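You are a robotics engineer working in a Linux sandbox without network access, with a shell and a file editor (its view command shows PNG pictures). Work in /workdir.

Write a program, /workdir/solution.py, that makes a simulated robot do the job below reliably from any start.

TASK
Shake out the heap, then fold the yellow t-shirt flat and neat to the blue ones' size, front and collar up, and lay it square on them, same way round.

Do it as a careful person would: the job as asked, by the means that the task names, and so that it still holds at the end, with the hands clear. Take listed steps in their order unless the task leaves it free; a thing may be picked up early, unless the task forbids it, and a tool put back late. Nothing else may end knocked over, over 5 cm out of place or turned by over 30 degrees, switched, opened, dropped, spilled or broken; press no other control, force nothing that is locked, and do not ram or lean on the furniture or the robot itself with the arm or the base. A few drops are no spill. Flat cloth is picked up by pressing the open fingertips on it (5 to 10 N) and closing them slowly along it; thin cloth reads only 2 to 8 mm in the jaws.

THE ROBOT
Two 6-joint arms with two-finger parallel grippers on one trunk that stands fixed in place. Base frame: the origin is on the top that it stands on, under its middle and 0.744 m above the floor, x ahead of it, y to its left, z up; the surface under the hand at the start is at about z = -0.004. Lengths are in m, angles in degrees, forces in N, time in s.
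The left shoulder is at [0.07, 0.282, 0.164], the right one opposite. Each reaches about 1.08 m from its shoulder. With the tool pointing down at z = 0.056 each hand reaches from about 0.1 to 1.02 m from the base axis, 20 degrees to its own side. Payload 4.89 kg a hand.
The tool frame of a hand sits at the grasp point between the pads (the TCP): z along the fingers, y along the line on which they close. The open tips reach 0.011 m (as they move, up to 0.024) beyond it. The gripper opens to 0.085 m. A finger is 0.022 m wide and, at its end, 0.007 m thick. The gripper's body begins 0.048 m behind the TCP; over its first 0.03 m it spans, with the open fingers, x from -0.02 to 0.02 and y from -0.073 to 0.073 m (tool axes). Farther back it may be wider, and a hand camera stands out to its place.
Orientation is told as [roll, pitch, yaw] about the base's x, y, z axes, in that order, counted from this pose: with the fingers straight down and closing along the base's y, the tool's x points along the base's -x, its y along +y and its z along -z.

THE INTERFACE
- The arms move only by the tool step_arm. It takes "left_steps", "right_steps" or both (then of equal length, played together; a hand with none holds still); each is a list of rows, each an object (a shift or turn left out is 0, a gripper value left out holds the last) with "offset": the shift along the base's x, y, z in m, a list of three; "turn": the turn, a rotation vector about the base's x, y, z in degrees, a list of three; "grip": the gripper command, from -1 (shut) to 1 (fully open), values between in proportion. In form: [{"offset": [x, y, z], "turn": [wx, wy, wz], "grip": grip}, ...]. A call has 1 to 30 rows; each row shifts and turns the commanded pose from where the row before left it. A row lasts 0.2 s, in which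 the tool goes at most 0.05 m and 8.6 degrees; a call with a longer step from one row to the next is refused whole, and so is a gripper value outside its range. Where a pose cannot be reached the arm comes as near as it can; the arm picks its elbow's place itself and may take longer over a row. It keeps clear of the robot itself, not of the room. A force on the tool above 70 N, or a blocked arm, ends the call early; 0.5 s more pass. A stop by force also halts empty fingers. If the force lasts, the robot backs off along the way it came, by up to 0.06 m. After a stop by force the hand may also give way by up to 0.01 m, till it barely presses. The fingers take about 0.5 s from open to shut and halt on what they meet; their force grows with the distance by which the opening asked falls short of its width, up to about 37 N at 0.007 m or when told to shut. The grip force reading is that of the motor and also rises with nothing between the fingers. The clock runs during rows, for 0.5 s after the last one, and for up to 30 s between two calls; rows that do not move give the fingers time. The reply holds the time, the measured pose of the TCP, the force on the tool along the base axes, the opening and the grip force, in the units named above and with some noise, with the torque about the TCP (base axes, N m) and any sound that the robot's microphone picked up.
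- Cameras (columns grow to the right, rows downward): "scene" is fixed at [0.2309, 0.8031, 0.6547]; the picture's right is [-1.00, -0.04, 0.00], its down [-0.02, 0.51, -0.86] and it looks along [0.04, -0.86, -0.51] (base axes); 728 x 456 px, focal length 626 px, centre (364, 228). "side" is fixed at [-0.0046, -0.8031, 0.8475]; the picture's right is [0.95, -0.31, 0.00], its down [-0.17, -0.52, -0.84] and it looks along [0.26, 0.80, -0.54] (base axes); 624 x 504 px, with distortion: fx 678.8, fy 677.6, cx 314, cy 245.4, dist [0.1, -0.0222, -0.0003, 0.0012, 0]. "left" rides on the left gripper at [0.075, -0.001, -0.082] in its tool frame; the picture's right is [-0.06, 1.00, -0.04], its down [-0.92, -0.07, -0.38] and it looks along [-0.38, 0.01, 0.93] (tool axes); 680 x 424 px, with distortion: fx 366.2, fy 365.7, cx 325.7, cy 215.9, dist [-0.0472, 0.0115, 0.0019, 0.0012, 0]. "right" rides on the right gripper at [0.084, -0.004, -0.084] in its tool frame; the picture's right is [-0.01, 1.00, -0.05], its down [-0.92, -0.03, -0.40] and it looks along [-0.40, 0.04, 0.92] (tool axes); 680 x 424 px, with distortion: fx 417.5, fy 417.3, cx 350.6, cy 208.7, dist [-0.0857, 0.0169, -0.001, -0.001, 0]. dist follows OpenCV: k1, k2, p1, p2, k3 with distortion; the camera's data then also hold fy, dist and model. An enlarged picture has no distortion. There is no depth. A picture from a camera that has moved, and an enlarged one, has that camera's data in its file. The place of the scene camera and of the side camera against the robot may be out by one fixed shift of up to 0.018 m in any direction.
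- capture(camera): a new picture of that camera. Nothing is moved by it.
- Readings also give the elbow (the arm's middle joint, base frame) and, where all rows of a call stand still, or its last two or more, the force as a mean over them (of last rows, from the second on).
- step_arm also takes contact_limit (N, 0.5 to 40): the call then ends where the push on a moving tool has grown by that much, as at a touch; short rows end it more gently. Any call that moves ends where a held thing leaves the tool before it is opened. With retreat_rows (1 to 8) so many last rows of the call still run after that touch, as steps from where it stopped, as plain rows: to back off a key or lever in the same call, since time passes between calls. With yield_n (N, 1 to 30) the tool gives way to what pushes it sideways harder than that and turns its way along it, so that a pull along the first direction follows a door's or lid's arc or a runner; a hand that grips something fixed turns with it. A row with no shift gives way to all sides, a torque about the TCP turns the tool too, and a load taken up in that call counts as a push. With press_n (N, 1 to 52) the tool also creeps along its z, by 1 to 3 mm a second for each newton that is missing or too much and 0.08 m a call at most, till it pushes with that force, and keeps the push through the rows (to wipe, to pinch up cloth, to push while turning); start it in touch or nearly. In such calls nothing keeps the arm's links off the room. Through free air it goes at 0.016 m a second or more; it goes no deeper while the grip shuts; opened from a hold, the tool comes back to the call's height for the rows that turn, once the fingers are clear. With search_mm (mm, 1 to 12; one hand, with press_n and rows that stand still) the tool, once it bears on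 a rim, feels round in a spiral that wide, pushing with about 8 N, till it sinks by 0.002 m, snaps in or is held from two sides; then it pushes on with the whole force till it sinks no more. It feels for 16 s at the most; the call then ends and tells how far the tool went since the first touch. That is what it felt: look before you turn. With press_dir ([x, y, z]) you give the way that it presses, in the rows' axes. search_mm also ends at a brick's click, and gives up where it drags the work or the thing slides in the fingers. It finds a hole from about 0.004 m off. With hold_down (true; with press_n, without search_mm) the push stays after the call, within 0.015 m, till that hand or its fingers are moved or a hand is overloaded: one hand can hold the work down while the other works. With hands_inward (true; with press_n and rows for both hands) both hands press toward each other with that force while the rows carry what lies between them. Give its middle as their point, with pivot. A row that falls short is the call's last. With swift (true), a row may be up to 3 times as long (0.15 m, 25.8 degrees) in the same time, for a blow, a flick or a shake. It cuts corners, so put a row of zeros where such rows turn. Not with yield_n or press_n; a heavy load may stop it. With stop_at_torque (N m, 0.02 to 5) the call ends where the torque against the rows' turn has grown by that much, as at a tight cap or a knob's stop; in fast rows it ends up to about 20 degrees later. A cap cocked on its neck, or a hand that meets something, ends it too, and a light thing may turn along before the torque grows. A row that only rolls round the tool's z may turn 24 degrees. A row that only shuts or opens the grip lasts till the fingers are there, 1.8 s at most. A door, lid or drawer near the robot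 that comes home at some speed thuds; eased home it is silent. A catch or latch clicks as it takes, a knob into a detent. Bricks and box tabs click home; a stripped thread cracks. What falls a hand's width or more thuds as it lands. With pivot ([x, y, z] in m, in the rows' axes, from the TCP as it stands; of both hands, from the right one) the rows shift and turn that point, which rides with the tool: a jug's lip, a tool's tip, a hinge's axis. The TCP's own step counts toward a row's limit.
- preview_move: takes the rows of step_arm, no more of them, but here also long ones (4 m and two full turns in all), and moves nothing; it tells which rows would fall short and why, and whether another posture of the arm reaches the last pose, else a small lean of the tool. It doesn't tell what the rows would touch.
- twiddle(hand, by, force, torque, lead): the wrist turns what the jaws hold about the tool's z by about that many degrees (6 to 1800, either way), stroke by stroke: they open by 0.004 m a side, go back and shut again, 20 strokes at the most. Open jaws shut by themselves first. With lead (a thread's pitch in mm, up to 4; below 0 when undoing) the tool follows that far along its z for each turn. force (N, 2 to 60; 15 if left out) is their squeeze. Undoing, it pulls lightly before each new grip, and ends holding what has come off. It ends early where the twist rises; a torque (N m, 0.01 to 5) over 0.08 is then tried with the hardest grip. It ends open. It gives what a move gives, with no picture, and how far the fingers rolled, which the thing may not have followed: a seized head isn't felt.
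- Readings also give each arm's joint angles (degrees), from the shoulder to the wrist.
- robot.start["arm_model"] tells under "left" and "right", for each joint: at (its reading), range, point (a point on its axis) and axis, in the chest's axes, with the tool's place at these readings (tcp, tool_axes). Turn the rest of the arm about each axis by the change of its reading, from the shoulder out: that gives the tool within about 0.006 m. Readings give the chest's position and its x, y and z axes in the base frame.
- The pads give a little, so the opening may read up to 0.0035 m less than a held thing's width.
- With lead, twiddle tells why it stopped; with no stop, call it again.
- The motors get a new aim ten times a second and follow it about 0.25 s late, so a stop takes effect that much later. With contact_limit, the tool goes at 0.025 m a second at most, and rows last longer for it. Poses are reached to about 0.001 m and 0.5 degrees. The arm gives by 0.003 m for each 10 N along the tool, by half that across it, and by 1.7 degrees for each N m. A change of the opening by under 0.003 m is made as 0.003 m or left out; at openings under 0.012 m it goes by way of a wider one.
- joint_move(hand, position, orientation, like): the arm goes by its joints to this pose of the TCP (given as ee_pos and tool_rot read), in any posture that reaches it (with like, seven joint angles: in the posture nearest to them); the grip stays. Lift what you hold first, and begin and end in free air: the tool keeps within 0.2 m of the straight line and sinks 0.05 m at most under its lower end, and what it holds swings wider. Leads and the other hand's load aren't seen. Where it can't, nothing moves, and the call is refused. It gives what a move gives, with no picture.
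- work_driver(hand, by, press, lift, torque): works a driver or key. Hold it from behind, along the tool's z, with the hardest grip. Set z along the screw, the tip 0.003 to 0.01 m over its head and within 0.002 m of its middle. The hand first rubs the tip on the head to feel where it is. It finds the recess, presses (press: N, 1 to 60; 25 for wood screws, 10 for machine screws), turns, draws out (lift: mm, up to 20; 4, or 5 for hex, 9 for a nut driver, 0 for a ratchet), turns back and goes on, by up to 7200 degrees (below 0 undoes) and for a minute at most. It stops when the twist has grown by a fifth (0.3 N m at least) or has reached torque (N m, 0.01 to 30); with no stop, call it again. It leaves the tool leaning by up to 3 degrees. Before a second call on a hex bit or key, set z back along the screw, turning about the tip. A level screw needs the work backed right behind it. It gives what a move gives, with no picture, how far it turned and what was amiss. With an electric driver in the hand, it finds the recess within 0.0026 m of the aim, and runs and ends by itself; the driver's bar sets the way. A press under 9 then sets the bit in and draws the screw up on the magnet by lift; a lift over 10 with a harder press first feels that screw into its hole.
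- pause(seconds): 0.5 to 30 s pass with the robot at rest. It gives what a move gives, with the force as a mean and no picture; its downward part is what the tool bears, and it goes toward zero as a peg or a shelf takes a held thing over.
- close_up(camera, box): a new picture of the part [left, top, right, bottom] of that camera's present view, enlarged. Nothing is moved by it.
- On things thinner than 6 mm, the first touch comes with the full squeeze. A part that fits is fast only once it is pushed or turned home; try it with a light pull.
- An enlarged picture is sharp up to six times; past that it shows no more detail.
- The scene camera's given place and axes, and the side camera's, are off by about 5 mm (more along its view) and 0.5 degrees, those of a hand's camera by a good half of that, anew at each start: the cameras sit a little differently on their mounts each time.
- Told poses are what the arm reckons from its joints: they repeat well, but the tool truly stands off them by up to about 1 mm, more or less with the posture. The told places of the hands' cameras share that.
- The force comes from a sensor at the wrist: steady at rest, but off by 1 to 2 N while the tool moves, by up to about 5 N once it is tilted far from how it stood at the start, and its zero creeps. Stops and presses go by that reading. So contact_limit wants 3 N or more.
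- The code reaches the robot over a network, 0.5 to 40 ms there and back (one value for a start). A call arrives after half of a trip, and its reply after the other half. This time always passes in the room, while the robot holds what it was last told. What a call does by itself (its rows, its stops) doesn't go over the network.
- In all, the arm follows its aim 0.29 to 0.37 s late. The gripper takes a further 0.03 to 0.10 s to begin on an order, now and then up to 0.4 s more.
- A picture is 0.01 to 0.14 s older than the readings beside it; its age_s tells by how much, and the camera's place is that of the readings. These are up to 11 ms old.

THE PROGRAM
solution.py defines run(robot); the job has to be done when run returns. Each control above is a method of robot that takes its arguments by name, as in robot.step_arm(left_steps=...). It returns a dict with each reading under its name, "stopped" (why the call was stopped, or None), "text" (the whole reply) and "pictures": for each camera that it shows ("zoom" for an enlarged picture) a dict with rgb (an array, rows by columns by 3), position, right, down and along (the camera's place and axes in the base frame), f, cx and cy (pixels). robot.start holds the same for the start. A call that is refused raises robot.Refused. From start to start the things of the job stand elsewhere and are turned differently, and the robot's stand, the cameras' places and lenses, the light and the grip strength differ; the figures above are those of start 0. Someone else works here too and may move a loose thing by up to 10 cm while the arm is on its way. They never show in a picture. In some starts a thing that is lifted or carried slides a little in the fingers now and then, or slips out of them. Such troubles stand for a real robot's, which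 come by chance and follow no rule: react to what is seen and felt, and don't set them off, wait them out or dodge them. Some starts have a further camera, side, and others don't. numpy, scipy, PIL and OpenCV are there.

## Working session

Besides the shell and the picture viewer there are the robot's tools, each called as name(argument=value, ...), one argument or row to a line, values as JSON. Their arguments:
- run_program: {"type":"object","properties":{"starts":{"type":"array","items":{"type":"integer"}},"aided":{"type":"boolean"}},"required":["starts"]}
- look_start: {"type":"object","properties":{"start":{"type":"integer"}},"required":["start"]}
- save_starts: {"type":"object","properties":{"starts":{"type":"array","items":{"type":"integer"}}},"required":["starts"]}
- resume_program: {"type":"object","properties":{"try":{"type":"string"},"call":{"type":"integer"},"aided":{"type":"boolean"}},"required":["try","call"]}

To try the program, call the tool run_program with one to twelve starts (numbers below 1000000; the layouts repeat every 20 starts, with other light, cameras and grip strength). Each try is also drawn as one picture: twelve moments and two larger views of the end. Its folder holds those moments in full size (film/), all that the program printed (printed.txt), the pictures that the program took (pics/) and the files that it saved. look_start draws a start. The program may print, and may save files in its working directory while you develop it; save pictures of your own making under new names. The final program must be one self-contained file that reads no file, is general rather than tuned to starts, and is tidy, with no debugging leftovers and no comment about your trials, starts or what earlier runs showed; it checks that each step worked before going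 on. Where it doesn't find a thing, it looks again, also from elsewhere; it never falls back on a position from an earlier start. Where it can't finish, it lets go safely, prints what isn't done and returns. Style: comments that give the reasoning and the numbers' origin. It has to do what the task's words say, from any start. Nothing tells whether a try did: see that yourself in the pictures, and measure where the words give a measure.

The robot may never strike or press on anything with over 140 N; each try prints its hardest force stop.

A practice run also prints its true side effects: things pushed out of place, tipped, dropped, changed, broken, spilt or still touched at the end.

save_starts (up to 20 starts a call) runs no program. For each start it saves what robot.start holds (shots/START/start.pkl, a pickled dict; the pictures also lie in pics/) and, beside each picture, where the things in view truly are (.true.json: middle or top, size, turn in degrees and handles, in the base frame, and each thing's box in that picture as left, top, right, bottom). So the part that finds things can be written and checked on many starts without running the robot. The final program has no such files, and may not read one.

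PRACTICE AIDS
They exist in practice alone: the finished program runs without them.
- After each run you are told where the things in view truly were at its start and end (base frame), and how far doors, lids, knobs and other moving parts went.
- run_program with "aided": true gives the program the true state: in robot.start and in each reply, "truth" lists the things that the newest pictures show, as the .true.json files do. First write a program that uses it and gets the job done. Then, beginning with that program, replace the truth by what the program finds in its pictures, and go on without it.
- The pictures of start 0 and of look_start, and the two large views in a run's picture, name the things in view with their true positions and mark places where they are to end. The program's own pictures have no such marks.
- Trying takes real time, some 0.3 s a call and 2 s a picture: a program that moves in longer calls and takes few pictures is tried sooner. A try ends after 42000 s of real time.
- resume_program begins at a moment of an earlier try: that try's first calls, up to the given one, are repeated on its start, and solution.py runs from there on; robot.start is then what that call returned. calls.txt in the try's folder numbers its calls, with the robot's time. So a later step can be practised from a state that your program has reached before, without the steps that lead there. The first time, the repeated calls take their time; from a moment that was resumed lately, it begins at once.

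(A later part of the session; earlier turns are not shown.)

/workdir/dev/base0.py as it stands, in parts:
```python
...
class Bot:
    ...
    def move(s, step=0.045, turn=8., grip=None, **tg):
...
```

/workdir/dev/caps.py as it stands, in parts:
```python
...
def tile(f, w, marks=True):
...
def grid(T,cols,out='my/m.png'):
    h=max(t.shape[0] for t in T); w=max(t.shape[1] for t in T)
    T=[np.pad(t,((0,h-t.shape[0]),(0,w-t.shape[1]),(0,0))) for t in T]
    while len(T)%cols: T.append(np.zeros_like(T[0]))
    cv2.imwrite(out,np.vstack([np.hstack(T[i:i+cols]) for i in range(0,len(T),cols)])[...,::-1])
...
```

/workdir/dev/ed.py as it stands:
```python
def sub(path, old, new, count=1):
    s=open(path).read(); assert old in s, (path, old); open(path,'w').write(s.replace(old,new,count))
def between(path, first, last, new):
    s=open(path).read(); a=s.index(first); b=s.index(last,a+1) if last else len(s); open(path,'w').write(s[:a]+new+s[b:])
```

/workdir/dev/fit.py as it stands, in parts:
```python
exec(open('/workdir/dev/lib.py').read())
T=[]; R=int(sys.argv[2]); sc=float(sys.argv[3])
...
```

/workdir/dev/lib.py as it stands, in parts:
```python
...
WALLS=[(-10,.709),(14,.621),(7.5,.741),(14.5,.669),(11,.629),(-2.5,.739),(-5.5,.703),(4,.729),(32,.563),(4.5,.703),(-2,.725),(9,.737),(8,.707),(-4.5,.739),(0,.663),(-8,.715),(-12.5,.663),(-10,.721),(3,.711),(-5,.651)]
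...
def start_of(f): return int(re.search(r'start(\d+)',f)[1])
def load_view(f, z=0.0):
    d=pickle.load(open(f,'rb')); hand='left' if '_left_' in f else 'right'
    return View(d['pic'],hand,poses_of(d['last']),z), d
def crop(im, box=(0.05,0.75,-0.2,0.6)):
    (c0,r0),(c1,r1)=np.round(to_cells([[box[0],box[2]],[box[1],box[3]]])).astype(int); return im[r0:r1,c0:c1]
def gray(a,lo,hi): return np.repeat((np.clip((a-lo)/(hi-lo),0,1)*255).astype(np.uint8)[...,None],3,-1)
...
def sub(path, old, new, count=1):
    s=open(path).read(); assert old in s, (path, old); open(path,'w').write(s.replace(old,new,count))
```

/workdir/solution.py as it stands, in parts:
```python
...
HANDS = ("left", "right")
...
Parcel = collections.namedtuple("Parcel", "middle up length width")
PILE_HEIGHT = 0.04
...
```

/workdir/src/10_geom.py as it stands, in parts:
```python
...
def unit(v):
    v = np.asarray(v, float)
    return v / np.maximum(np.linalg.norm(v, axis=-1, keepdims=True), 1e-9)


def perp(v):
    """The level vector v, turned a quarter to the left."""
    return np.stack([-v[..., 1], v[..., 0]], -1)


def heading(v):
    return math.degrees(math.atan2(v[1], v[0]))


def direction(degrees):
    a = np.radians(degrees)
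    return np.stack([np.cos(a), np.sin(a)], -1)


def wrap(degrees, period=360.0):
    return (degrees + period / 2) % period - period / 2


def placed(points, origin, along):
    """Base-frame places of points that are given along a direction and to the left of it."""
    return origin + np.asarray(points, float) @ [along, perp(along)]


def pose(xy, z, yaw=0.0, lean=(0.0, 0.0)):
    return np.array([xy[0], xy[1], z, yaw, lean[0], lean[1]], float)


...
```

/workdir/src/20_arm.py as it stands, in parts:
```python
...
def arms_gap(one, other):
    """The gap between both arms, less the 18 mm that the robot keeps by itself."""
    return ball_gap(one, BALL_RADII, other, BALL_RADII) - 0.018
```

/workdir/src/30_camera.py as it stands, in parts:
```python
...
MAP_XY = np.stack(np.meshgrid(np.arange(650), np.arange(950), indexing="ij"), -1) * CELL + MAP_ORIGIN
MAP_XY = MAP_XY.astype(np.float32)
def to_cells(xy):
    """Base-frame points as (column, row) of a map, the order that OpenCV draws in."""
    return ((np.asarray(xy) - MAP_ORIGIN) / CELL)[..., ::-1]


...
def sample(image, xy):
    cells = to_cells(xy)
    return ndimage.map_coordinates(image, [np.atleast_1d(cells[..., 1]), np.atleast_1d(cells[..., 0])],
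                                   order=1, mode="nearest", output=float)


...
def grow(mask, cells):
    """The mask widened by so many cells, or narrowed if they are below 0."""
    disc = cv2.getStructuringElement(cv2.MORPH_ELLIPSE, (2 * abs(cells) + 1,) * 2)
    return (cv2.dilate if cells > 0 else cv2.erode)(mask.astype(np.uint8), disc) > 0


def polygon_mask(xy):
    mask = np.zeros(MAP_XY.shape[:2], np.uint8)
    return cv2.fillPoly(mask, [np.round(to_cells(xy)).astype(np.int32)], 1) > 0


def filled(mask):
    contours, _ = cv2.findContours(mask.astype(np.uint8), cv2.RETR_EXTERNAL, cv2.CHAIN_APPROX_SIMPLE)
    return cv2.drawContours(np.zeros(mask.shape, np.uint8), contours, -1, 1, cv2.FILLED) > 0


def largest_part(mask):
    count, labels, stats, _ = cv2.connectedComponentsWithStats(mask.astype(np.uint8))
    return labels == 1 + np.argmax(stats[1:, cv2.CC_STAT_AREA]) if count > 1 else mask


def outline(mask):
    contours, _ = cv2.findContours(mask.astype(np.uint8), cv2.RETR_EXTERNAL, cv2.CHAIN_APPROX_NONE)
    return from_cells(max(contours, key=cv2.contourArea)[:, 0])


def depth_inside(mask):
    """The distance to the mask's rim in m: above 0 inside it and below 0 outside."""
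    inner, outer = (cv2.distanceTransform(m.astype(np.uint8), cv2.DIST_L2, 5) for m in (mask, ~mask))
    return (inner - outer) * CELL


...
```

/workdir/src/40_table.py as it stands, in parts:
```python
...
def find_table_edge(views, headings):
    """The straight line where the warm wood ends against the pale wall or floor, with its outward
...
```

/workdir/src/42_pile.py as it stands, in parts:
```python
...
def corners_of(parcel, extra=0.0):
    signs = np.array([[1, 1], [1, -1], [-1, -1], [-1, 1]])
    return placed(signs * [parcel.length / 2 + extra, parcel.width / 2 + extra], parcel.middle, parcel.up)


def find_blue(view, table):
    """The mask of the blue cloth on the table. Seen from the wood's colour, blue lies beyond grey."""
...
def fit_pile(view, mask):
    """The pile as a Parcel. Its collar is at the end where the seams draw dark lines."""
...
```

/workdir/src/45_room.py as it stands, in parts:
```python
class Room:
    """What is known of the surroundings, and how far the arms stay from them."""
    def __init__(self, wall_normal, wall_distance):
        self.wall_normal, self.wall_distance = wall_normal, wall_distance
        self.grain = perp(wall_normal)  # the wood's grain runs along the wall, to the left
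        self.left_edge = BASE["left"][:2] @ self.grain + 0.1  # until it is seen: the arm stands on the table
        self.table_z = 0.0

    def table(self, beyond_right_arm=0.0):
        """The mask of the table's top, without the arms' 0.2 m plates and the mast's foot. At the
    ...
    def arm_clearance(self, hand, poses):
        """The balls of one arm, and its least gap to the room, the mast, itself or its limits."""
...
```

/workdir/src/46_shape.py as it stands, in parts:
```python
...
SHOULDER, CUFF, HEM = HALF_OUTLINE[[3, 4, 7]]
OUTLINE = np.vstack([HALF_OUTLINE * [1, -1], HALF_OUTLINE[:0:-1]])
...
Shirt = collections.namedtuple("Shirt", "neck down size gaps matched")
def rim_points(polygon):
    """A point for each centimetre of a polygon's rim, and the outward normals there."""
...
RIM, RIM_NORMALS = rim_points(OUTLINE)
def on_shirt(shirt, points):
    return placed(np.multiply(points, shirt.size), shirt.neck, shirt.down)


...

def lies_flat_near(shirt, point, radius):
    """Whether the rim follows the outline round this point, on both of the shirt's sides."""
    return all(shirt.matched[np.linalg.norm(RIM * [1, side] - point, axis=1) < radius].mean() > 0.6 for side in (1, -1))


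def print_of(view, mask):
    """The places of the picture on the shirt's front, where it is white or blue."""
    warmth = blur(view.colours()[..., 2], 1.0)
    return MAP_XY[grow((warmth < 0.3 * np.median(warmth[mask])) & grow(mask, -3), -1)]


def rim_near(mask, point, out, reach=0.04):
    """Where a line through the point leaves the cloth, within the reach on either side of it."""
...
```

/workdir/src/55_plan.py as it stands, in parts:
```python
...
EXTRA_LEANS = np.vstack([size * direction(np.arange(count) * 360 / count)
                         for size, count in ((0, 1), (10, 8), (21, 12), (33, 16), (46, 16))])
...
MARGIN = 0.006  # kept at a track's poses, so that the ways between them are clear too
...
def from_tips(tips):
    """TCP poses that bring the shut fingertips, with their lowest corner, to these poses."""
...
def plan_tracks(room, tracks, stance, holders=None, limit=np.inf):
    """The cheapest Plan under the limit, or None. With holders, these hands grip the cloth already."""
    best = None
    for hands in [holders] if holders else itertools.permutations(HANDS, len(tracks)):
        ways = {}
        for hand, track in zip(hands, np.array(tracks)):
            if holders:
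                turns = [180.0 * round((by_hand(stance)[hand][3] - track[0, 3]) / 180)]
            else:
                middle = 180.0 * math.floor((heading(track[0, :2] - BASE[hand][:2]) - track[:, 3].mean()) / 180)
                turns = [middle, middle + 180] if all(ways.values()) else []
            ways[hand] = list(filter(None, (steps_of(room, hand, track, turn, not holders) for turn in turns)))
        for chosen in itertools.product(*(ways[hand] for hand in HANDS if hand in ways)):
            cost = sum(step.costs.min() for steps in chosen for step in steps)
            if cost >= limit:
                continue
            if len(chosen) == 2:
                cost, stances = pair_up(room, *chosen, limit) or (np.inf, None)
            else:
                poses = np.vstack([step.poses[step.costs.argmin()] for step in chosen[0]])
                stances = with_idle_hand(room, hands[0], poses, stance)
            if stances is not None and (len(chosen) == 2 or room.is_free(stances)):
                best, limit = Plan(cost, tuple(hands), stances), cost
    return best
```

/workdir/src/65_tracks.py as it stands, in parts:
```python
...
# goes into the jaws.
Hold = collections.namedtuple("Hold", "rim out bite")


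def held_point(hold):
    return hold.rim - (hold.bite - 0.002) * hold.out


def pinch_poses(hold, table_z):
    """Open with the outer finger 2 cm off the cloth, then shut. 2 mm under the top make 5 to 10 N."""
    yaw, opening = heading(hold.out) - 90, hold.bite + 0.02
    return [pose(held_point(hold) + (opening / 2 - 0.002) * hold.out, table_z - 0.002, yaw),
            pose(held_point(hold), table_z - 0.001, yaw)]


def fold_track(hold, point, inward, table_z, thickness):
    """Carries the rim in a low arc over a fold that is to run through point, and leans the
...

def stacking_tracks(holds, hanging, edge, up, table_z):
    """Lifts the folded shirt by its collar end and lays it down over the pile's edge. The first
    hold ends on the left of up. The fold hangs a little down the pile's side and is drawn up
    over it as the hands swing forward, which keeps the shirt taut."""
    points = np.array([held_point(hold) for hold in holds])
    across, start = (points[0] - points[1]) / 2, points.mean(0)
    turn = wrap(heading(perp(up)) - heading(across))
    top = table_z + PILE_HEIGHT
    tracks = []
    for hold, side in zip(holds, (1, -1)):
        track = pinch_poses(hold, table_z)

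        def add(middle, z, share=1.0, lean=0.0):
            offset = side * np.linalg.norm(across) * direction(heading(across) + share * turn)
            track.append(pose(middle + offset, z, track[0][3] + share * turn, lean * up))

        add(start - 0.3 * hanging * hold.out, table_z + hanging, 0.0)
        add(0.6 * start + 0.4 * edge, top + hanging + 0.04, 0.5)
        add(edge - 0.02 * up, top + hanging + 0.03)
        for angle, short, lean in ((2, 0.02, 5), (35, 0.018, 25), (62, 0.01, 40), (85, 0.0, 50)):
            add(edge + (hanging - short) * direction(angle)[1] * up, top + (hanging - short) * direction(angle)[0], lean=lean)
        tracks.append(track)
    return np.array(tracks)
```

View /workdir/my/m.png

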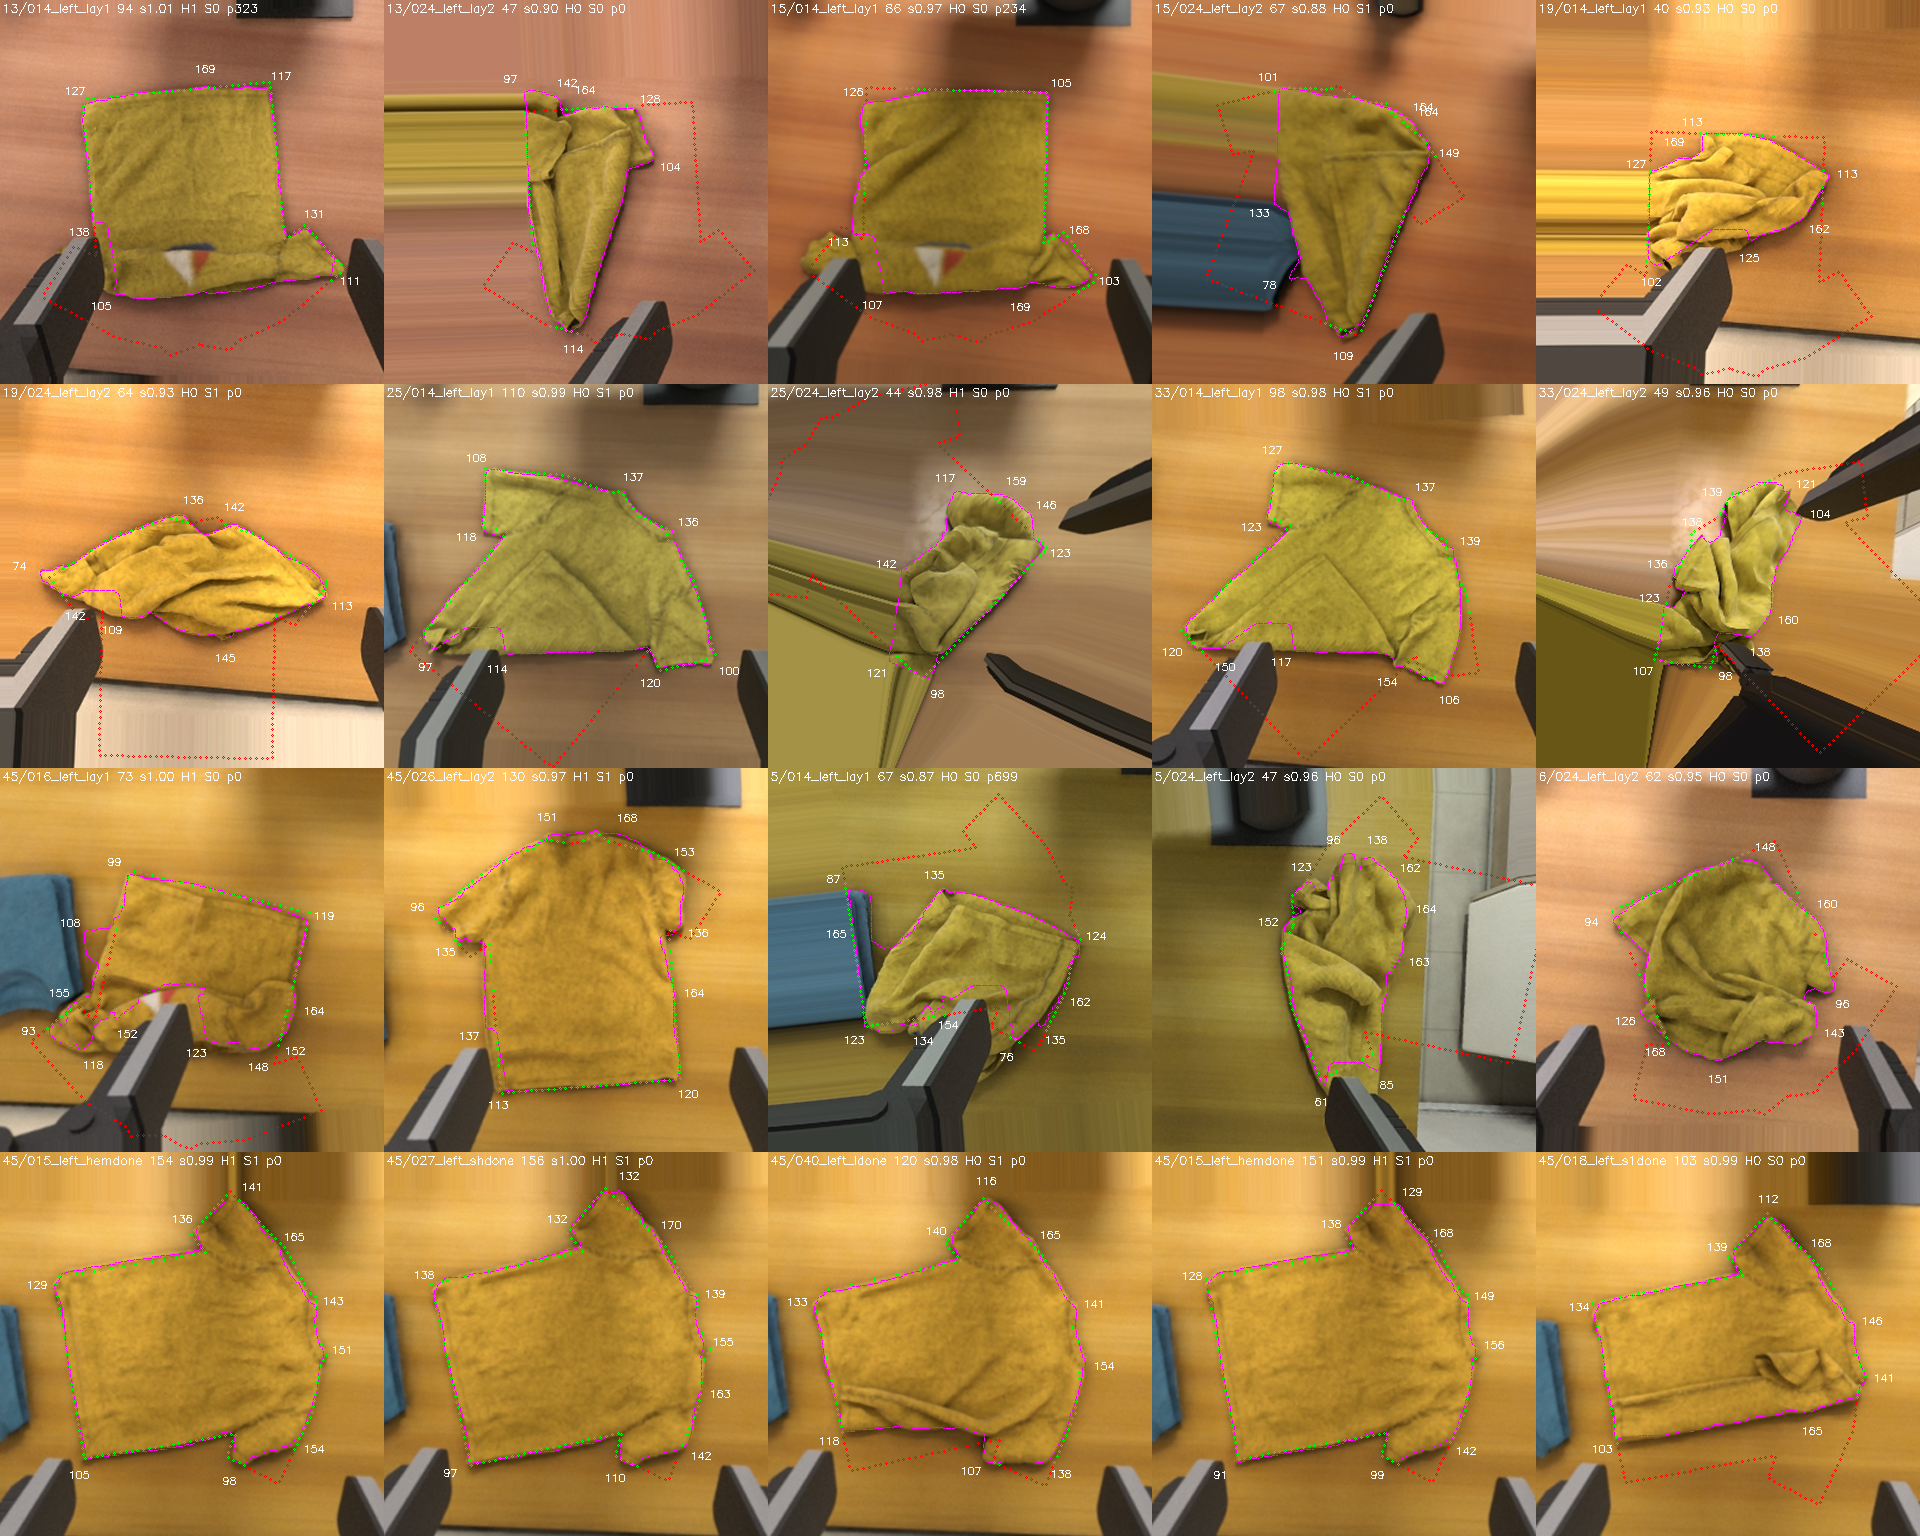

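```bash
cd /workdir && python3 - <<'EOF'
exec(open('dev/ed.py').read())
between('src/46_shape.py','def lies_flat_near','def print_of','''def worst_gap(shirt, point, radius):
    """How far the rim strays from the outline round this point, on either side of the shirt."""
    return np.abs(shirt.gaps[np.linalg.norm(np.c_[RIM[:, 0], np.abs(RIM[:, 1])] - point, axis=1) < radius]).max()


''')
between('src/65_tracks.py','def stacking_tracks',None,'''def carrying_tracks(holds, table_z, ahead=None, stops=(), width=None):
    """Pinches at the holds, lifts them and carries them like a bar, which turns until the first
    hold is on the left of ahead. A stop gives the bar's middle, its height over the table, its
    share of the turn and how far the hands lean ahead. One hand alone turns its jaws ahead."""
    points = np.array([held_point(hold) for hold in holds])
    offsets = points - points.mean(0)
    ahead = holds[0].out if ahead is None else ahead
    if len(holds) == 2:
        turn = wrap(heading(perp(ahead)) - heading(offsets[0]))
    else:
        turn = wrap(heading(ahead) - heading(holds[0].out), 180)
    lifted = (points.mean(0) - 0.04 * np.mean([hold.out for hold in holds], 0), 0.15, 0, 0)
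    return np.array([pinch_poses(hold, table_z)
                     + [pose(placed(offset, middle, direction(share * turn)), table_z + height,
                             heading(hold.out) - 90 + share * turn, lean * ahead)
                        for middle, height, share, lean in [lifted, *stops]]
                     for hold, offset in zip(holds, offsets if width is None else unit(offsets) * width / 2)])


def laying_tracks(holds, hanging, end, ahead, table_z, width=None):
    """Lets the shirt hang free, then lays it down along a slope of 45 degrees that ends at end.
    The slope is 3 cm longer than the shirt, which draws out the end that touches first."""
    top, start = hanging + 0.05, end - (hanging + 0.03) * ahead
    stops = [((start + np.mean([hold.rim for hold in holds], 0)) / 2, top, 0.5, 0), (start, top, 1, 0),
             ((start + end) / 2, top / 2, 1, 15), (end, 0.012, 1, 35)]
    return carrying_tracks(holds, table_z, ahead, stops, width)


def side_fold_tracks(shirt, side, width, table_z, mask=None):
    """Folds one side in by its hem and by the outermost point of its sleeve. Without a mask, the
    shirt is taken to lie just as its outline does; that serves to foresee the move."""
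    out = side * perp(shirt.down)
    rims = on_shirt(shirt, np.array([HEM - [0.02, 0], CUFF]) * [1, side])
    if mask is not None:
        rim = outline(mask)
        rims = [rim_near(mask, rims[0], out), rim_near(mask, rim[rim @ out > (rim @ out).max() - 0.012].mean(0), out)]
    return [fold_track(Hold(rim, out, BITE), shirt.neck + width / 2 * out, -out, table_z, 0.014) for rim in rims]


def end_holds(parcel, out, bite, mask):
    """Holds 2 cm inside both corners of one end, the left one first, equally far from the middle."""
    ends = placed([[parcel.length / 2, side * (parcel.width / 2 - 0.021)] for side in (1, -1)], parcel.middle, out)
    rims = ends if mask is None else [rim_near(mask, end, out) for end in ends]
    return [Hold(rim, out, np.clip(bite + (rim - end) @ out, 0.02, 0.06)) for rim, end in zip(rims, ends)]


def half_fold_tracks(strip, table_z, mask=None):
    """Lays the hem just short of the collar, so that it is hidden behind it in the end."""
    line = strip.middle + 0.005 * strip.up
    return [fold_track(hold, line, strip.up, table_z, 0.022) for hold in end_holds(strip, -strip.up, BITE, mask)]


def stacking_tracks(parcel, pile, table_z, mask=None):
    """Lifts the folded shirt by all layers of its collar end and lays it down the other way up.
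    The fold hangs a little down the pile's side and is drawn up over the edge as the hands swing
    forward, which keeps the shirt taut."""
    bite = 0.055  # deep enough to take the hem along
    holds = end_holds(parcel, parcel.up, bite, mask)[::-1]
    hanging, edge = parcel.length - bite, pile.middle - parcel.length / 2 * pile.up
    stops = [(0.6 * (parcel.middle + 0.03 * parcel.up) + 0.4 * edge, PILE_HEIGHT + hanging + 0.04, 0.5, 0),
             (edge - 0.02 * pile.up, PILE_HEIGHT + hanging + 0.03, 1, 0)]
    for angle, short, lean in ((2, 0.02, 5), (35, 0.018, 25), (62, 0.01, 40), (85, 0.0, 50)):
        up, ahead = (hanging - short) * direction(angle)
        stops.append((edge + ahead * pile.up, PILE_HEIGHT + up, 1, lean))
    return carrying_tracks(holds, table_z, pile.up, stops)
''')
sub('src/65_tracks.py','''"rim out bite")
''','''"rim out bite")
BITE = 0.028  # leaves over a centimetre between the pads even if the rim is misjudged by as much
''')
sub('src/55_plan.py','''    best = None
    for hands in''','''    best, tracks = None, np.array(tracks)
    fingers = np.vstack([2 * tracks[:, 0] - tracks[:, 1], tracks[:, 1]])
    if not holders and ((sample(room.space, fingers[:, :2]) < 0.012) & (fingers[:, 2] < room.table_z + 0.02)).any():
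        return None  # a finger would come down on the pile or on the robot's feet
    for hands in''')
sub('src/55_plan.py','zip(hands, np.array(tracks))','zip(hands, tracks)')
sub('src/45_room.py','''        self.table_z = 0.0
''','''        self.table_z = 0.0
        self.space = depth_inside(self.table())  # how far each cell lies inside the free table
''')

open('src/67_places.py','w').write('''

# ---------------------------------------------------------------------------- where to lay the shirt
# The free table is hardly larger than the shirt, and both hands can work close together only in
# some directions. So the shirt is always laid where the moves that follow are possible.
Place = collections.namedtuple("Place", "cost origin along")
LINE_LENGTH = 0.49  # the shirt's diagonal, less the bite: so far it hangs down from one corner
IMPOSSIBLE = 30.0  # the cost of a move without a plan; easy ones cost under 10


def rank_places(room, stance, footprint, moves, count):
    """The best Places for a footprint. moves(origin, along) lists the tracks of the moves that are
    to follow, the hardest first; they are planned for so many of the roomiest places."""
    rim = rim_points(np.array(footprint))[0][::2]
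    centres = MAP_XY[::20, ::20][room.space[::20, ::20] > 0.08].astype(float)
    places = []
    for along in direction(np.arange(0, 360, 15)):
        origins = placed(-rim.mean(0), centres, along)
        gaps = sample(room.space, origins[:, None] + placed(rim, 0, along)).min(1)
        costs = (np.maximum(0.05 - gaps, 0) / 0.018) ** 2 + 3 * np.linalg.norm(centres - [0.38, 0.1], axis=1)
        places += [Place(cost, origin, along) for cost, origin in zip(costs, origins)]
    ranked, bound = [], np.inf
    for cost, origin, along in sorted(places, key=lambda place: place.cost)[:count]:
        for tracks in moves(origin, along):
            if cost < bound:
                plan = plan_tracks(room, tracks, stance, limit=min(IMPOSSIBLE, bound - cost))
                cost += plan.cost if plan else IMPOSSIBLE
        ranked.append(Place(cost, origin, along))
        bound = min(bound, cost + 15)
    return sorted((place for place in ranked if place.cost < bound), key=lambda place: place.cost)


def line_places(room, stance):
    """For the shirt drawn out from one corner, which comes to lie at the origin."""
    def moves(origin, along):
        ends = [Hold(origin + 0.02 * along, along, BITE), Hold(origin - 0.46 * along, -along, BITE)]
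        return [carrying_tracks(ends, room.table_z)]

    return rank_places(room, stance, [[0.06, 0], [-0.25, 0.09], [-0.52, 0.04], [-0.52, -0.04], [-0.25, -0.09]], moves, 60)


def spread_places(room, stance):
    """For the shirt laid down by two far corners, with the origin between them. Its hem or its
    shoulders come to lie at the other side; they are taken next."""
    def moves(origin, along):
        pairs = [[(-0.31, -0.14), (-0.31, 0.14)], [(-0.3, -0.01), (-0.13, 0.21)], [(-0.13, -0.21), (-0.3, 0.01)]]
        return [carrying_tracks([Hold(rim, perp(unit(pair[1] - pair[0])), BITE) for rim in pair], room.table_z)
                for pair in placed(pairs, origin, along)]

    half = np.array([[0, 0.21], [-0.13, 0.22], [-0.32, 0.15]])
    return rank_places(room, stance, np.vstack([half, half[::-1] * [1, -1]]), moves, 60)


def flat_places(room, stance):
    """For the flat shirt that is to be taken up once more by its hem."""
    def moves(origin, along):
        return [carrying_tracks([Hold(rim, along, BITE) for rim in placed([HEM, HEM * [1, -1]], origin, along)], room.table_z)]

    return rank_places(room, stance, OUTLINE, moves, 120)


def folding_places(room, stance, pile):
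    """For the flat shirt that is to be folded and stacked from there."""
    def moves(origin, along):
        shirt, length = Shirt(origin, along, 1.0, None, None), HEM[0]
        strip, parcel = (Parcel(origin + size / 2 * along, -along, size, pile.width) for size in (length, length / 2))
        return [half_fold_tracks(strip, room.table_z), stacking_tracks(parcel, pile, room.table_z),
                *(side_fold_tracks(shirt, side, pile.width, room.table_z) for side in (1, -1))]

    return rank_places(room, stance, OUTLINE, moves, 300)
''')
EOF
cat > dev/layouts.py <<'EOF'
exec(open('/workdir/dev/lib.py').read())
out={}
for d in sorted(glob.glob('runs/006*')):
    k=start_of(d); a,dist=WALLS[k]; room=Room(direction(a),dist)
    vs=[load_view(f)[0] for f in glob.glob(d+'/*00[28]_left_survey.pkl')]
    e=find_table_edge(vs,[a+90]); room.left_edge=e[1]
    for f in sorted(glob.glob(d+'/*00[39]_right_survey.pkl')):
        v=load_view(f,0.035)[0]; m=filled(largest_part(find_blue(v,room.table(0.3)&v.seen)))
        if not (grow(m,3)&~v.seen).any(): break
    P=fit_pile(v,m); out[k]=(a,dist,e[1],tuple(P)); print(k,a,dist,round(e[1],3),round(e[2],2),P.middle,round(heading(P.up)))
pickle.dump(out,open('dev/layouts.pkl','wb'))
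EOF
python3 dev/layouts.py
cat > dev/t14.py <<'EOF'
exec(open('/workdir/dev/lib.py').read())
L=pickle.load(open('dev/layouts.pkl','rb')); T=[]
st=np.array([[0.4,0.3,0.3,0,0,0],[0.4,-0.2,0.3,0,0,0.]])
for k in [int(a) for a in sys.argv[1:]] or sorted(L):
    a,dist,le,P=L[k]; P=Parcel(*P); room=Room(direction(a),dist); room.left_edge=le; room.space=depth_inside(room.table()&~polygon_mask(corners_of(P)))
    im=gray(room.space>0,-1,2); pl=lambda p,c: cv2.polylines(im,[to_cells(np.array(p)).round().astype(np.int32)],True,c,2)
    pl([P.middle,P.middle+0.1*P.up],(0,0,255))
    for name,fn,shape,col in (('line',lambda:line_places(room,st),[[0,0],[-0.48,0]],(255,0,0)),('spread',lambda:spread_places(room,st),[[0,.24],[-.32,.15],[-.32,-.15],[0,-.24]],(0,255,0)),('fold',lambda:folding_places(room,st,P),OUTLINE,(255,255,0))):
        if name not in os.environ.get('K',name): continue
        t=time.time(); R=fn(); print(k,name,f'{time.time()-t:.1f}s',len(R),[(round(float(p.cost)),round(heading(p.along))) for p in R[:14]])
        pl(placed(shape,R[0].origin,R[0].along),col)
    im=crop(im,(-0.15,0.8,-0.6,0.8)).copy(); cv2.putText(im,str(k),(5,40),0,1.2,(255,255,255),2); T.append(cv2.resize(im,None,fx=0.55,fy=0.55))
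grid(T,4)
EOF
python3 dev/t14.py
```

```text
1 14 0.621 0.699 0.89 [ 0.365 -0.07 ] -36
10 -2 0.725 0.497 0.95 [ 0.358 -0.429] -23
11 9 0.737 0.519 0.95 [ 0.538 -0.219] -16
12 8 0.707 0.609 0.83 [ 0.439 -0.25 ] -23
14 0 0.663 0.677 0.97 [ 0.323 -0.218] -87
16 -12.5 0.663 0.741 0.96 [ 0.205 -0.201] -98
2 7.5 0.741 0.493 0.83 [ 0.467 -0.365] -33
3 14.5 0.669 0.469 0.64 [ 0.405 -0.35 ] 4
4 11 0.629 0.509 0.47 [ 0.289 -0.274] 12
7 4 0.729 0.505 0.89 [ 0.367 -0.414] -10
8 32 0.563 0.389 0.33 [ 0.44  -0.322] 56
9 4.5 0.703 0.549 1.0 [ 0.399 -0.252] 14
1 line 1.1s 60 [(1, 60), (1, -120), (1, -120), (1, -105), (1, -75), (1, 105), (1, -75), (1, -105), (1, 105), (1, -75), (1, 105), (1, 60), (1, -105), (1, 105)]
1 spread 0.8s 4 [(12, 165), (17, 15), (18, 150), (22, 180)]
1 fold 13.1s 1 [(74, 60)]
2 line 1.7s 59 [(0, 30), (0, 45), (0, 60), (0, 75), (0, 90), (0, 180), (0, -150), (0, -135), (0, -120), (0, -105), (0, -90), (0, 30), (0, 45), (0, 60)]
2 spread 3.7s 60 [(0, 15), (0, 75), (0, 105), (0, 120), (0, 135), (0, 150), (0, 165), (0, 180), (0, -165), (0, -135), (0, -120), (0, -105), (0, -90), (0, -75)]
2 fold 36.7s 149 [(33, 0), (33, 0), (33, 0), (33, 15), (33, 60), (33, 75), (34, 120), (34, -15), (34, 0), (34, 0), (34, 105), (34, -15), (34, 15), (34, 15)]
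3 line 1.9s 59 [(0, 60), (0, 75), (0, 90), (0, -120), (0, -105), (0, -90), (0, -75), (0, 75), (0, 90), (0, -105), (0, -90), (0, -75), (0, 60), (0, 75)]
3 spread 3.7s 59 [(0, 120), (0, 180), (0, -165), (0, -105), (0, -90), (0, 180), (0, 15), (0, -165), (0, 150), (0, 165), (0, -135), (0, -45), (0, 105), (0, 120)]
3 fold 24.7s 17 [(10, 0), (12, 0), (13, 90), (14, -15), (15, 105), (15, 15), (16, -15), (18, 120), (19, 90), (22, -45), (22, 105), (22, -30), (22, 60), (22, 45)]
4 line 1.7s 59 [(0, -75), (0, -75), (0, 105), (0, -75), (0, -60), (0, 105), (0, -75), (0, -60), (0, 60), (0, -120), (0, -60), (0, -45), (0, 120), (0, -75)]
4 spread 3.2s 46 [(0, 15), (0, 120), (1, 15), (1, -105), (1, 120), (1, 165), (1, 165), (1, 0), (1, -105), (1, 135), (1, 150), (1, 15), (1, 105), (1, 120)]
4 fold 27.1s 12 [(46, 45), (48, 135), (50, -165), (50, 120), (51, 60), (52, 120), (53, -30), (53, -150), (56, -150), (57, 60), (60, 60), (60, 120)]
7 line 1.7s 60 [(0, 30), (0, 45), (0, 60), (0, 75), (0, 90), (0, 180), (0, -150), (0, -135), (0, -120), (0, -105), (0, -90), (0, -75), (0, 30), (0, 45)]
7 spread 3.8s 60 [(0, 15), (0, 30), (0, 75), (0, 90), (0, 105), (0, 120), (0, 135), (0, 150), (0, 165), (0, 180), (0, -165), (0, -135), (0, -120), (0, -105)]
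7 fold 38.2s 97 [(8, 0), (8, 0), (8, 0), (8, 15), (8, 75), (9, 75), (9, 60), (9, 0), (9, 15), (9, -15), (9, 15), (9, 15), (10, 60), (10, 75)]
8 line 1.3s 30 [(0, 75), (0, 75), (1, 75), (1, -105), (1, -105), (1, 75), (1, -90), (1, 75), (1, -120), (1, 60), (1, -135), (1, 75), (1, -90), (1, -105)]
8 spread 3.0s 33 [(2, -60), (2, -135), (2, -60), (3, 165), (3, 30), (4, -150), (4, 150), (4, -60), (5, 180), (5, 30), (5, -165), (6, -165), (6, -165), (6, -75)]
8 fold 19.0s 3 [(45, 105), (50, 90), (51, 105)]
9 line 1.4s 60 [(0, 45), (0, -135), (0, 45), (0, 60), (0, -135), (0, -120), (0, -120), (0, -45), (0, 45), (0, -135), (0, -120), (0, -15), (0, -150), (0, 60)]
9 spread 3.8s 60 [(0, 90), (0, 105), (0, -105), (0, -90), (0, -75), (0, -60), (0, 105), (0, 120), (0, 135), (0, 150), (0, 165), (0, 180), (0, -90), (0, -45)]
9 fold 22.0s 18 [(13, 60), (13, 0), (13, 15), (17, 15), (17, 60), (17, 0), (20, 60), (20, -15), (21, -15), (22, 60), (22, 0), (23, 45), (23, -15), (25, 60)]
10 line 1.7s 59 [(0, 15), (0, 30), (0, 45), (0, 60), (0, 75), (0, 90), (0, 180), (0, -150), (0, -135), (0, -120), (0, -105), (0, -90), (0, -75), (0, 15)]
10 spread 4.0s 60 [(0, 15), (0, 30), (0, 75), (0, 90), (0, 105), (0, 120), (0, 135), (0, 150), (0, 165), (0, 180), (0, -165), (0, -135), (0, -120), (0, -105)]
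10 fold 40.5s 100 [(12, 60), (12, 75), (12, 60), (13, 0), (13, 0), (13, 0), (13, 75), (13, 15), (13, 60), (14, 15), (14, 60), (14, 0), (14, -15), (14, 15)]
11 line 1.6s 60 [(0, 30), (0, 45), (0, 60), (0, 75), (0, 180), (0, -150), (0, -135), (0, -120), (0, -105), (0, -15), (0, -90), (0, 30), (0, 45), (0, 60)]
11 spread 3.6s 59 [(0, -90), (0, -75), (0, -60), (0, -45), (0, 105), (0, 120), (0, 180), (0, -90), (0, -45), (0, 135), (0, -90), (0, -75), (0, -60), (0, -45)]
11 fold 23.4s 23 [(15, 0), (15, 15), (16, 15), (18, 15), (18, 0), (18, 15), (19, 15), (19, 60), (20, 0), (23, 15), (23, 15), (24, 0), (24, 60), (25, 90)]
12 line 1.4s 60 [(0, 45), (0, -135), (0, -120), (0, 60), (0, 45), (0, 60), (0, -135), (0, -120), (0, -45), (0, 45), (0, 60), (0, -135), (0, -120), (0, -105)]
12 spread 3.7s 58 [(0, -105), (0, -90), (0, -75), (0, 105), (0, 150), (0, 165), (0, -120), (0, -90), (0, 90), (0, 120), (0, -105), (0, -90), (0, -60), (0, -105)]
12 fold 21.3s 17 [(14, 0), (16, 0), (17, 60), (19, 60), (19, -15), (19, 0), (21, -15), (21, 60), (23, 0), (24, 60), (24, 45), (24, -15), (26, 60), (26, 60)]
14 line 1.6s 59 [(0, -135), (0, -60), (0, -75), (0, -60), (0, 45), (0, -135), (0, -135), (0, -30), (0, 45), (0, -135), (0, -15), (0, -75), (0, 45), (0, -135)]
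14 spread 3.9s 56 [(0, -90), (0, 120), (0, 165), (0, 180), (0, 105), (0, 180), (0, 120), (0, 135), (0, 150), (0, 165), (0, -105), (0, 105), (0, 105), (0, 165)]
14 fold 22.2s 5 [(32, -150), (38, -150), (39, -165), (46, 180), (47, -150)]
16 line 1.7s 60 [(0, -75), (0, -75), (0, -90), (0, 90), (0, 105), (0, -90), (0, -75), (0, -60), (0, 90), (0, 105), (0, -90), (0, -75), (0, -60), (0, 0)]
16 spread 3.8s 59 [(0, -120), (0, -105), (0, -120), (0, 90), (0, 150), (0, 135), (0, 120), (0, 135), (0, 150), (0, 165), (0, 180), (0, 150), (0, 105), (0, 105)]
16 fold 24.7s 20 [(33, 60), (39, 60), (41, 15), (41, 60), (42, -150), (42, -135), (43, 60), (44, 60), (44, 45), (45, -30), (45, 150), (46, -150), (46, 165), (46, -135)]
```

View /workdir/my/m.png

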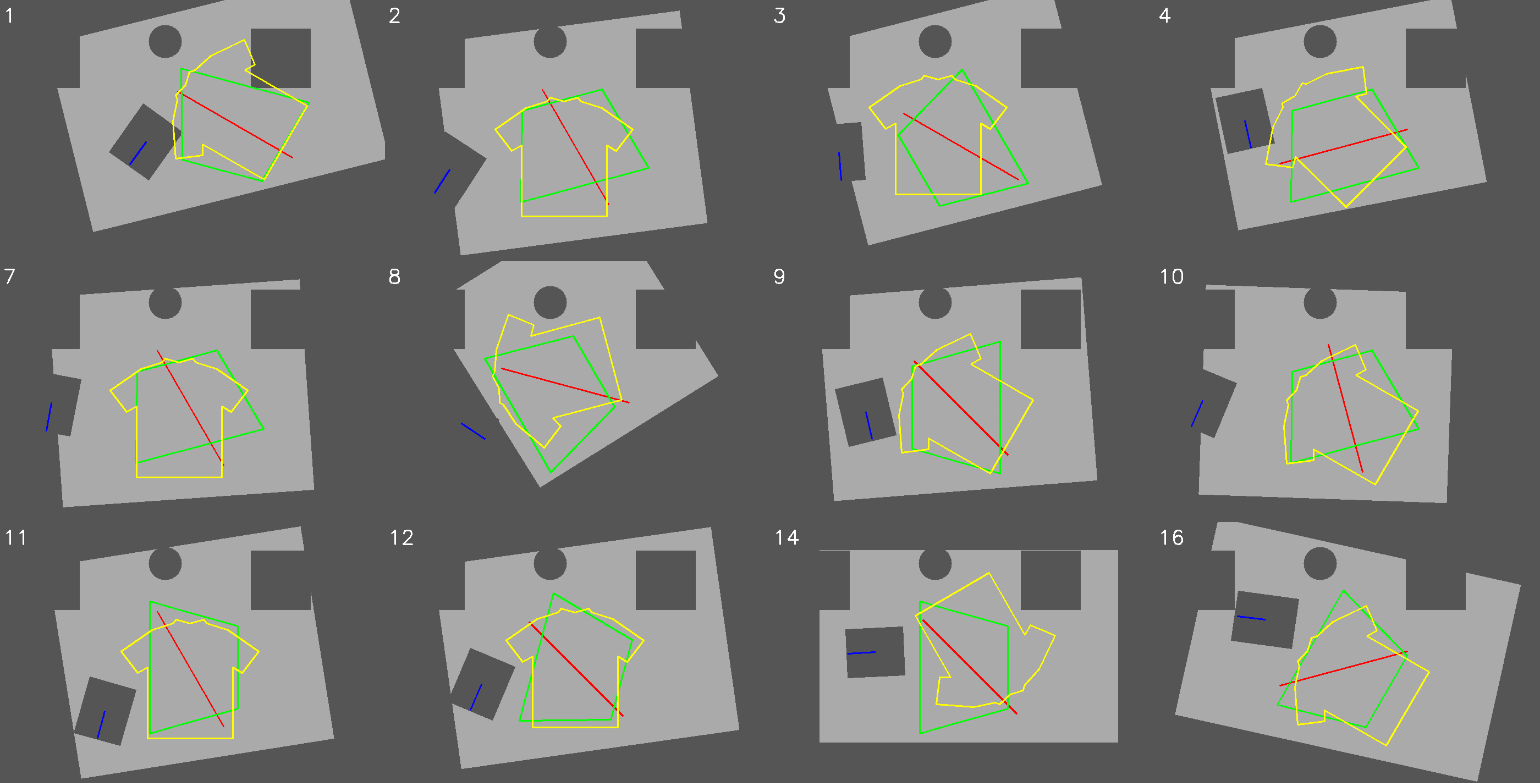

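```bash
cd /workdir && cat > dev/t15.py <<'EOF'
exec(open('/workdir/dev/lib.py').read())
L=pickle.load(open('dev/layouts.pkl','rb'))
st=np.array([[0.4,0.3,0.3,0,0,0],[0.4,-0.2,0.3,0,0,0.]])
def room_of(k):
    a,dist,le,P=L[k]; P=Parcel(*P); room=Room(direction(a),dist); room.left_edge=le; room.space=depth_inside(room.table()&~polygon_mask(corners_of(P))); return room,P
def why(room,tracks):
    out=[]
    for hands in itertools.permutations(HANDS):
        s=''
        for i in range(len(tracks[0])):
            B=[]
            for h,tr in zip(hands,np.array(tracks)):
                tips=np.tile(tr[i],(len(EXTRA_LEANS),1)); ah=direction(tips[:,3]); tips[:,4:]+=EXTRA_LEANS[:,:1]*ah+EXTRA_LEANS[:,1:]*perp(ah)
                if i<2: tips=tips[np.abs(EXTRA_LEANS[:,1])<1]
                tips=np.vstack([tips+[0,0,0,t,0,0] for t in (-360,-180,0,180,360)])
                b,g=room.arm_clearance(h,from_tips(tips)); B.append(b[(g>MARGIN)&(np.linalg.norm(tips[:,4:],axis=1)<66)])
            if not len(B[0]) or not len(B[1]): s+=hands[0 if not len(B[0]) else 1][0]
            else: s+='.' if (arms_gap(B[0][:,None],B[1][None])>MARGIN).any() else 'X'
        out.append(s)
    return out
if __name__=='__main__':
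  for k,c,th in ((2,(0.4,0.05),0),(4,(0.33,0.08),0),(4,(0.33,0.1),15),(4,(0.33,0.1),75),(4,(0.33,0.1),100),(4,(0.33,0.1),-80),(8,(0.3,0.0),30),(8,(0.3,0.0),110),(8,(0.3,0.0),60),(14,(0.38,0.17),-90),(14,(0.38,0.17),90),(16,(0.42,0.15),-95),(16,(0.42,0.15),-15),(1,(0.33,0.3),100),(1,(0.33,0.3),-80)):
    room,P=room_of(k); al=direction(th); o=np.array(c)-0.21*al
    shirt=Shirt(o,al,1,None,None); strip,parcel=(Parcel(o+s/2*al,-al,s,P.width) for s in (0.42,0.21))
    print(k,c,th,'space',sample(room.space,on_shirt(shirt,RIM)).min().round(3))
    for n,tr in (('half',half_fold_tracks(strip,0)),('stack',stacking_tracks(parcel,P,0)),('s1',side_fold_tracks(shirt,1,P.width,0)),('s-1',side_fold_tracks(shirt,-1,P.width,0))):
        p=plan_tracks(room,tr,st); print('    ',n,round(p.cost,1) if p else why(room,tr),end='')
    print()
EOF
python3 dev/t15.py
```

```text
2 (0.4, 0.05) 0 space 0.098
     half 3.1     stack ['........l', 'XX.....ll']     s1 0.0     s-1 0.3
4 (0.33, 0.08) 0 space 0.028
     half ['.....r', 'XX..Xl']     stack ['X........', 'lX.......']     s1 5.4     s-1 ['......', '......']
4 (0.33, 0.1) 15 space 0.0
     half 14.2     stack 5.3     s1 ['XX....', 'll....']     s-1 ['......', '......']
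4 (0.33, 0.1) 75 space 0.028
     half ['XX....', 'XX....']     stack 5.3     s1 ['XX....', 'll....']     s-1 3.9
4 (0.33, 0.1) 100 space 0.025
     half ['XX....', 'XX....']     stack 4.3     s1 5.5     s-1 ['rr....', 'll....']
4 (0.33, 0.1) -80 space 0.026
     half ['.....X', '.....X']     stack ['XX.......', 'X........']     s1 ['rr....', 'll....']     s-1 1.9
8 (0.3, 0.0) 30 space -0.017
     half ['.....X', 'XX...r']     stack ['XX.......', 'rX.......']     s1 3.7     s-1 ['......', '......']
8 (0.3, 0.0) 110 space 0.001
     half 3.1     stack ['.........', '.........']     s1 3.0     s-1 0.6
8 (0.3, 0.0) 60 space -0.041
     half ['......', 'XX....']     stack 9.2     s1 ['rr....', 'll....']     s-1 ['......', 'XX....']
14 (0.38, 0.17) -90 space 0.009
     half 9.8     stack ['........X', 'X........']     s1 ['rr....', 'll....']     s-1 6.3
14 (0.38, 0.17) 90 space 0.022
     half ['XX....', '......']     stack ['........X', '.........']     s1 11.5     s-1 ['rr....', 'll....']
16 (0.42, 0.15) -95 space 0.037
     half 8.2     stack ['........r', '.......XX']     s1 ['rr....', 'l.....']     s-1 2.4
16 (0.42, 0.15) -15 space 0.031
     half 10.9     stack ['........r', 'XX.....XX']     s1 0.7     s-1 1.6
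1 (0.33, 0.3) 100 space -0.029
     half ['rr....', 'rr....']     stack 7.2     s1 ['ll....', 'XX....']     s-1 ['lr....', 'rl....']
1 (0.33, 0.3) -80 space -0.076
     half ['....Xr', '....Xr']     stack ['rX.......', 'rX.......']     s1 ['rr....', 'll...l']     s-1 ['XX....', 'lll...']
```

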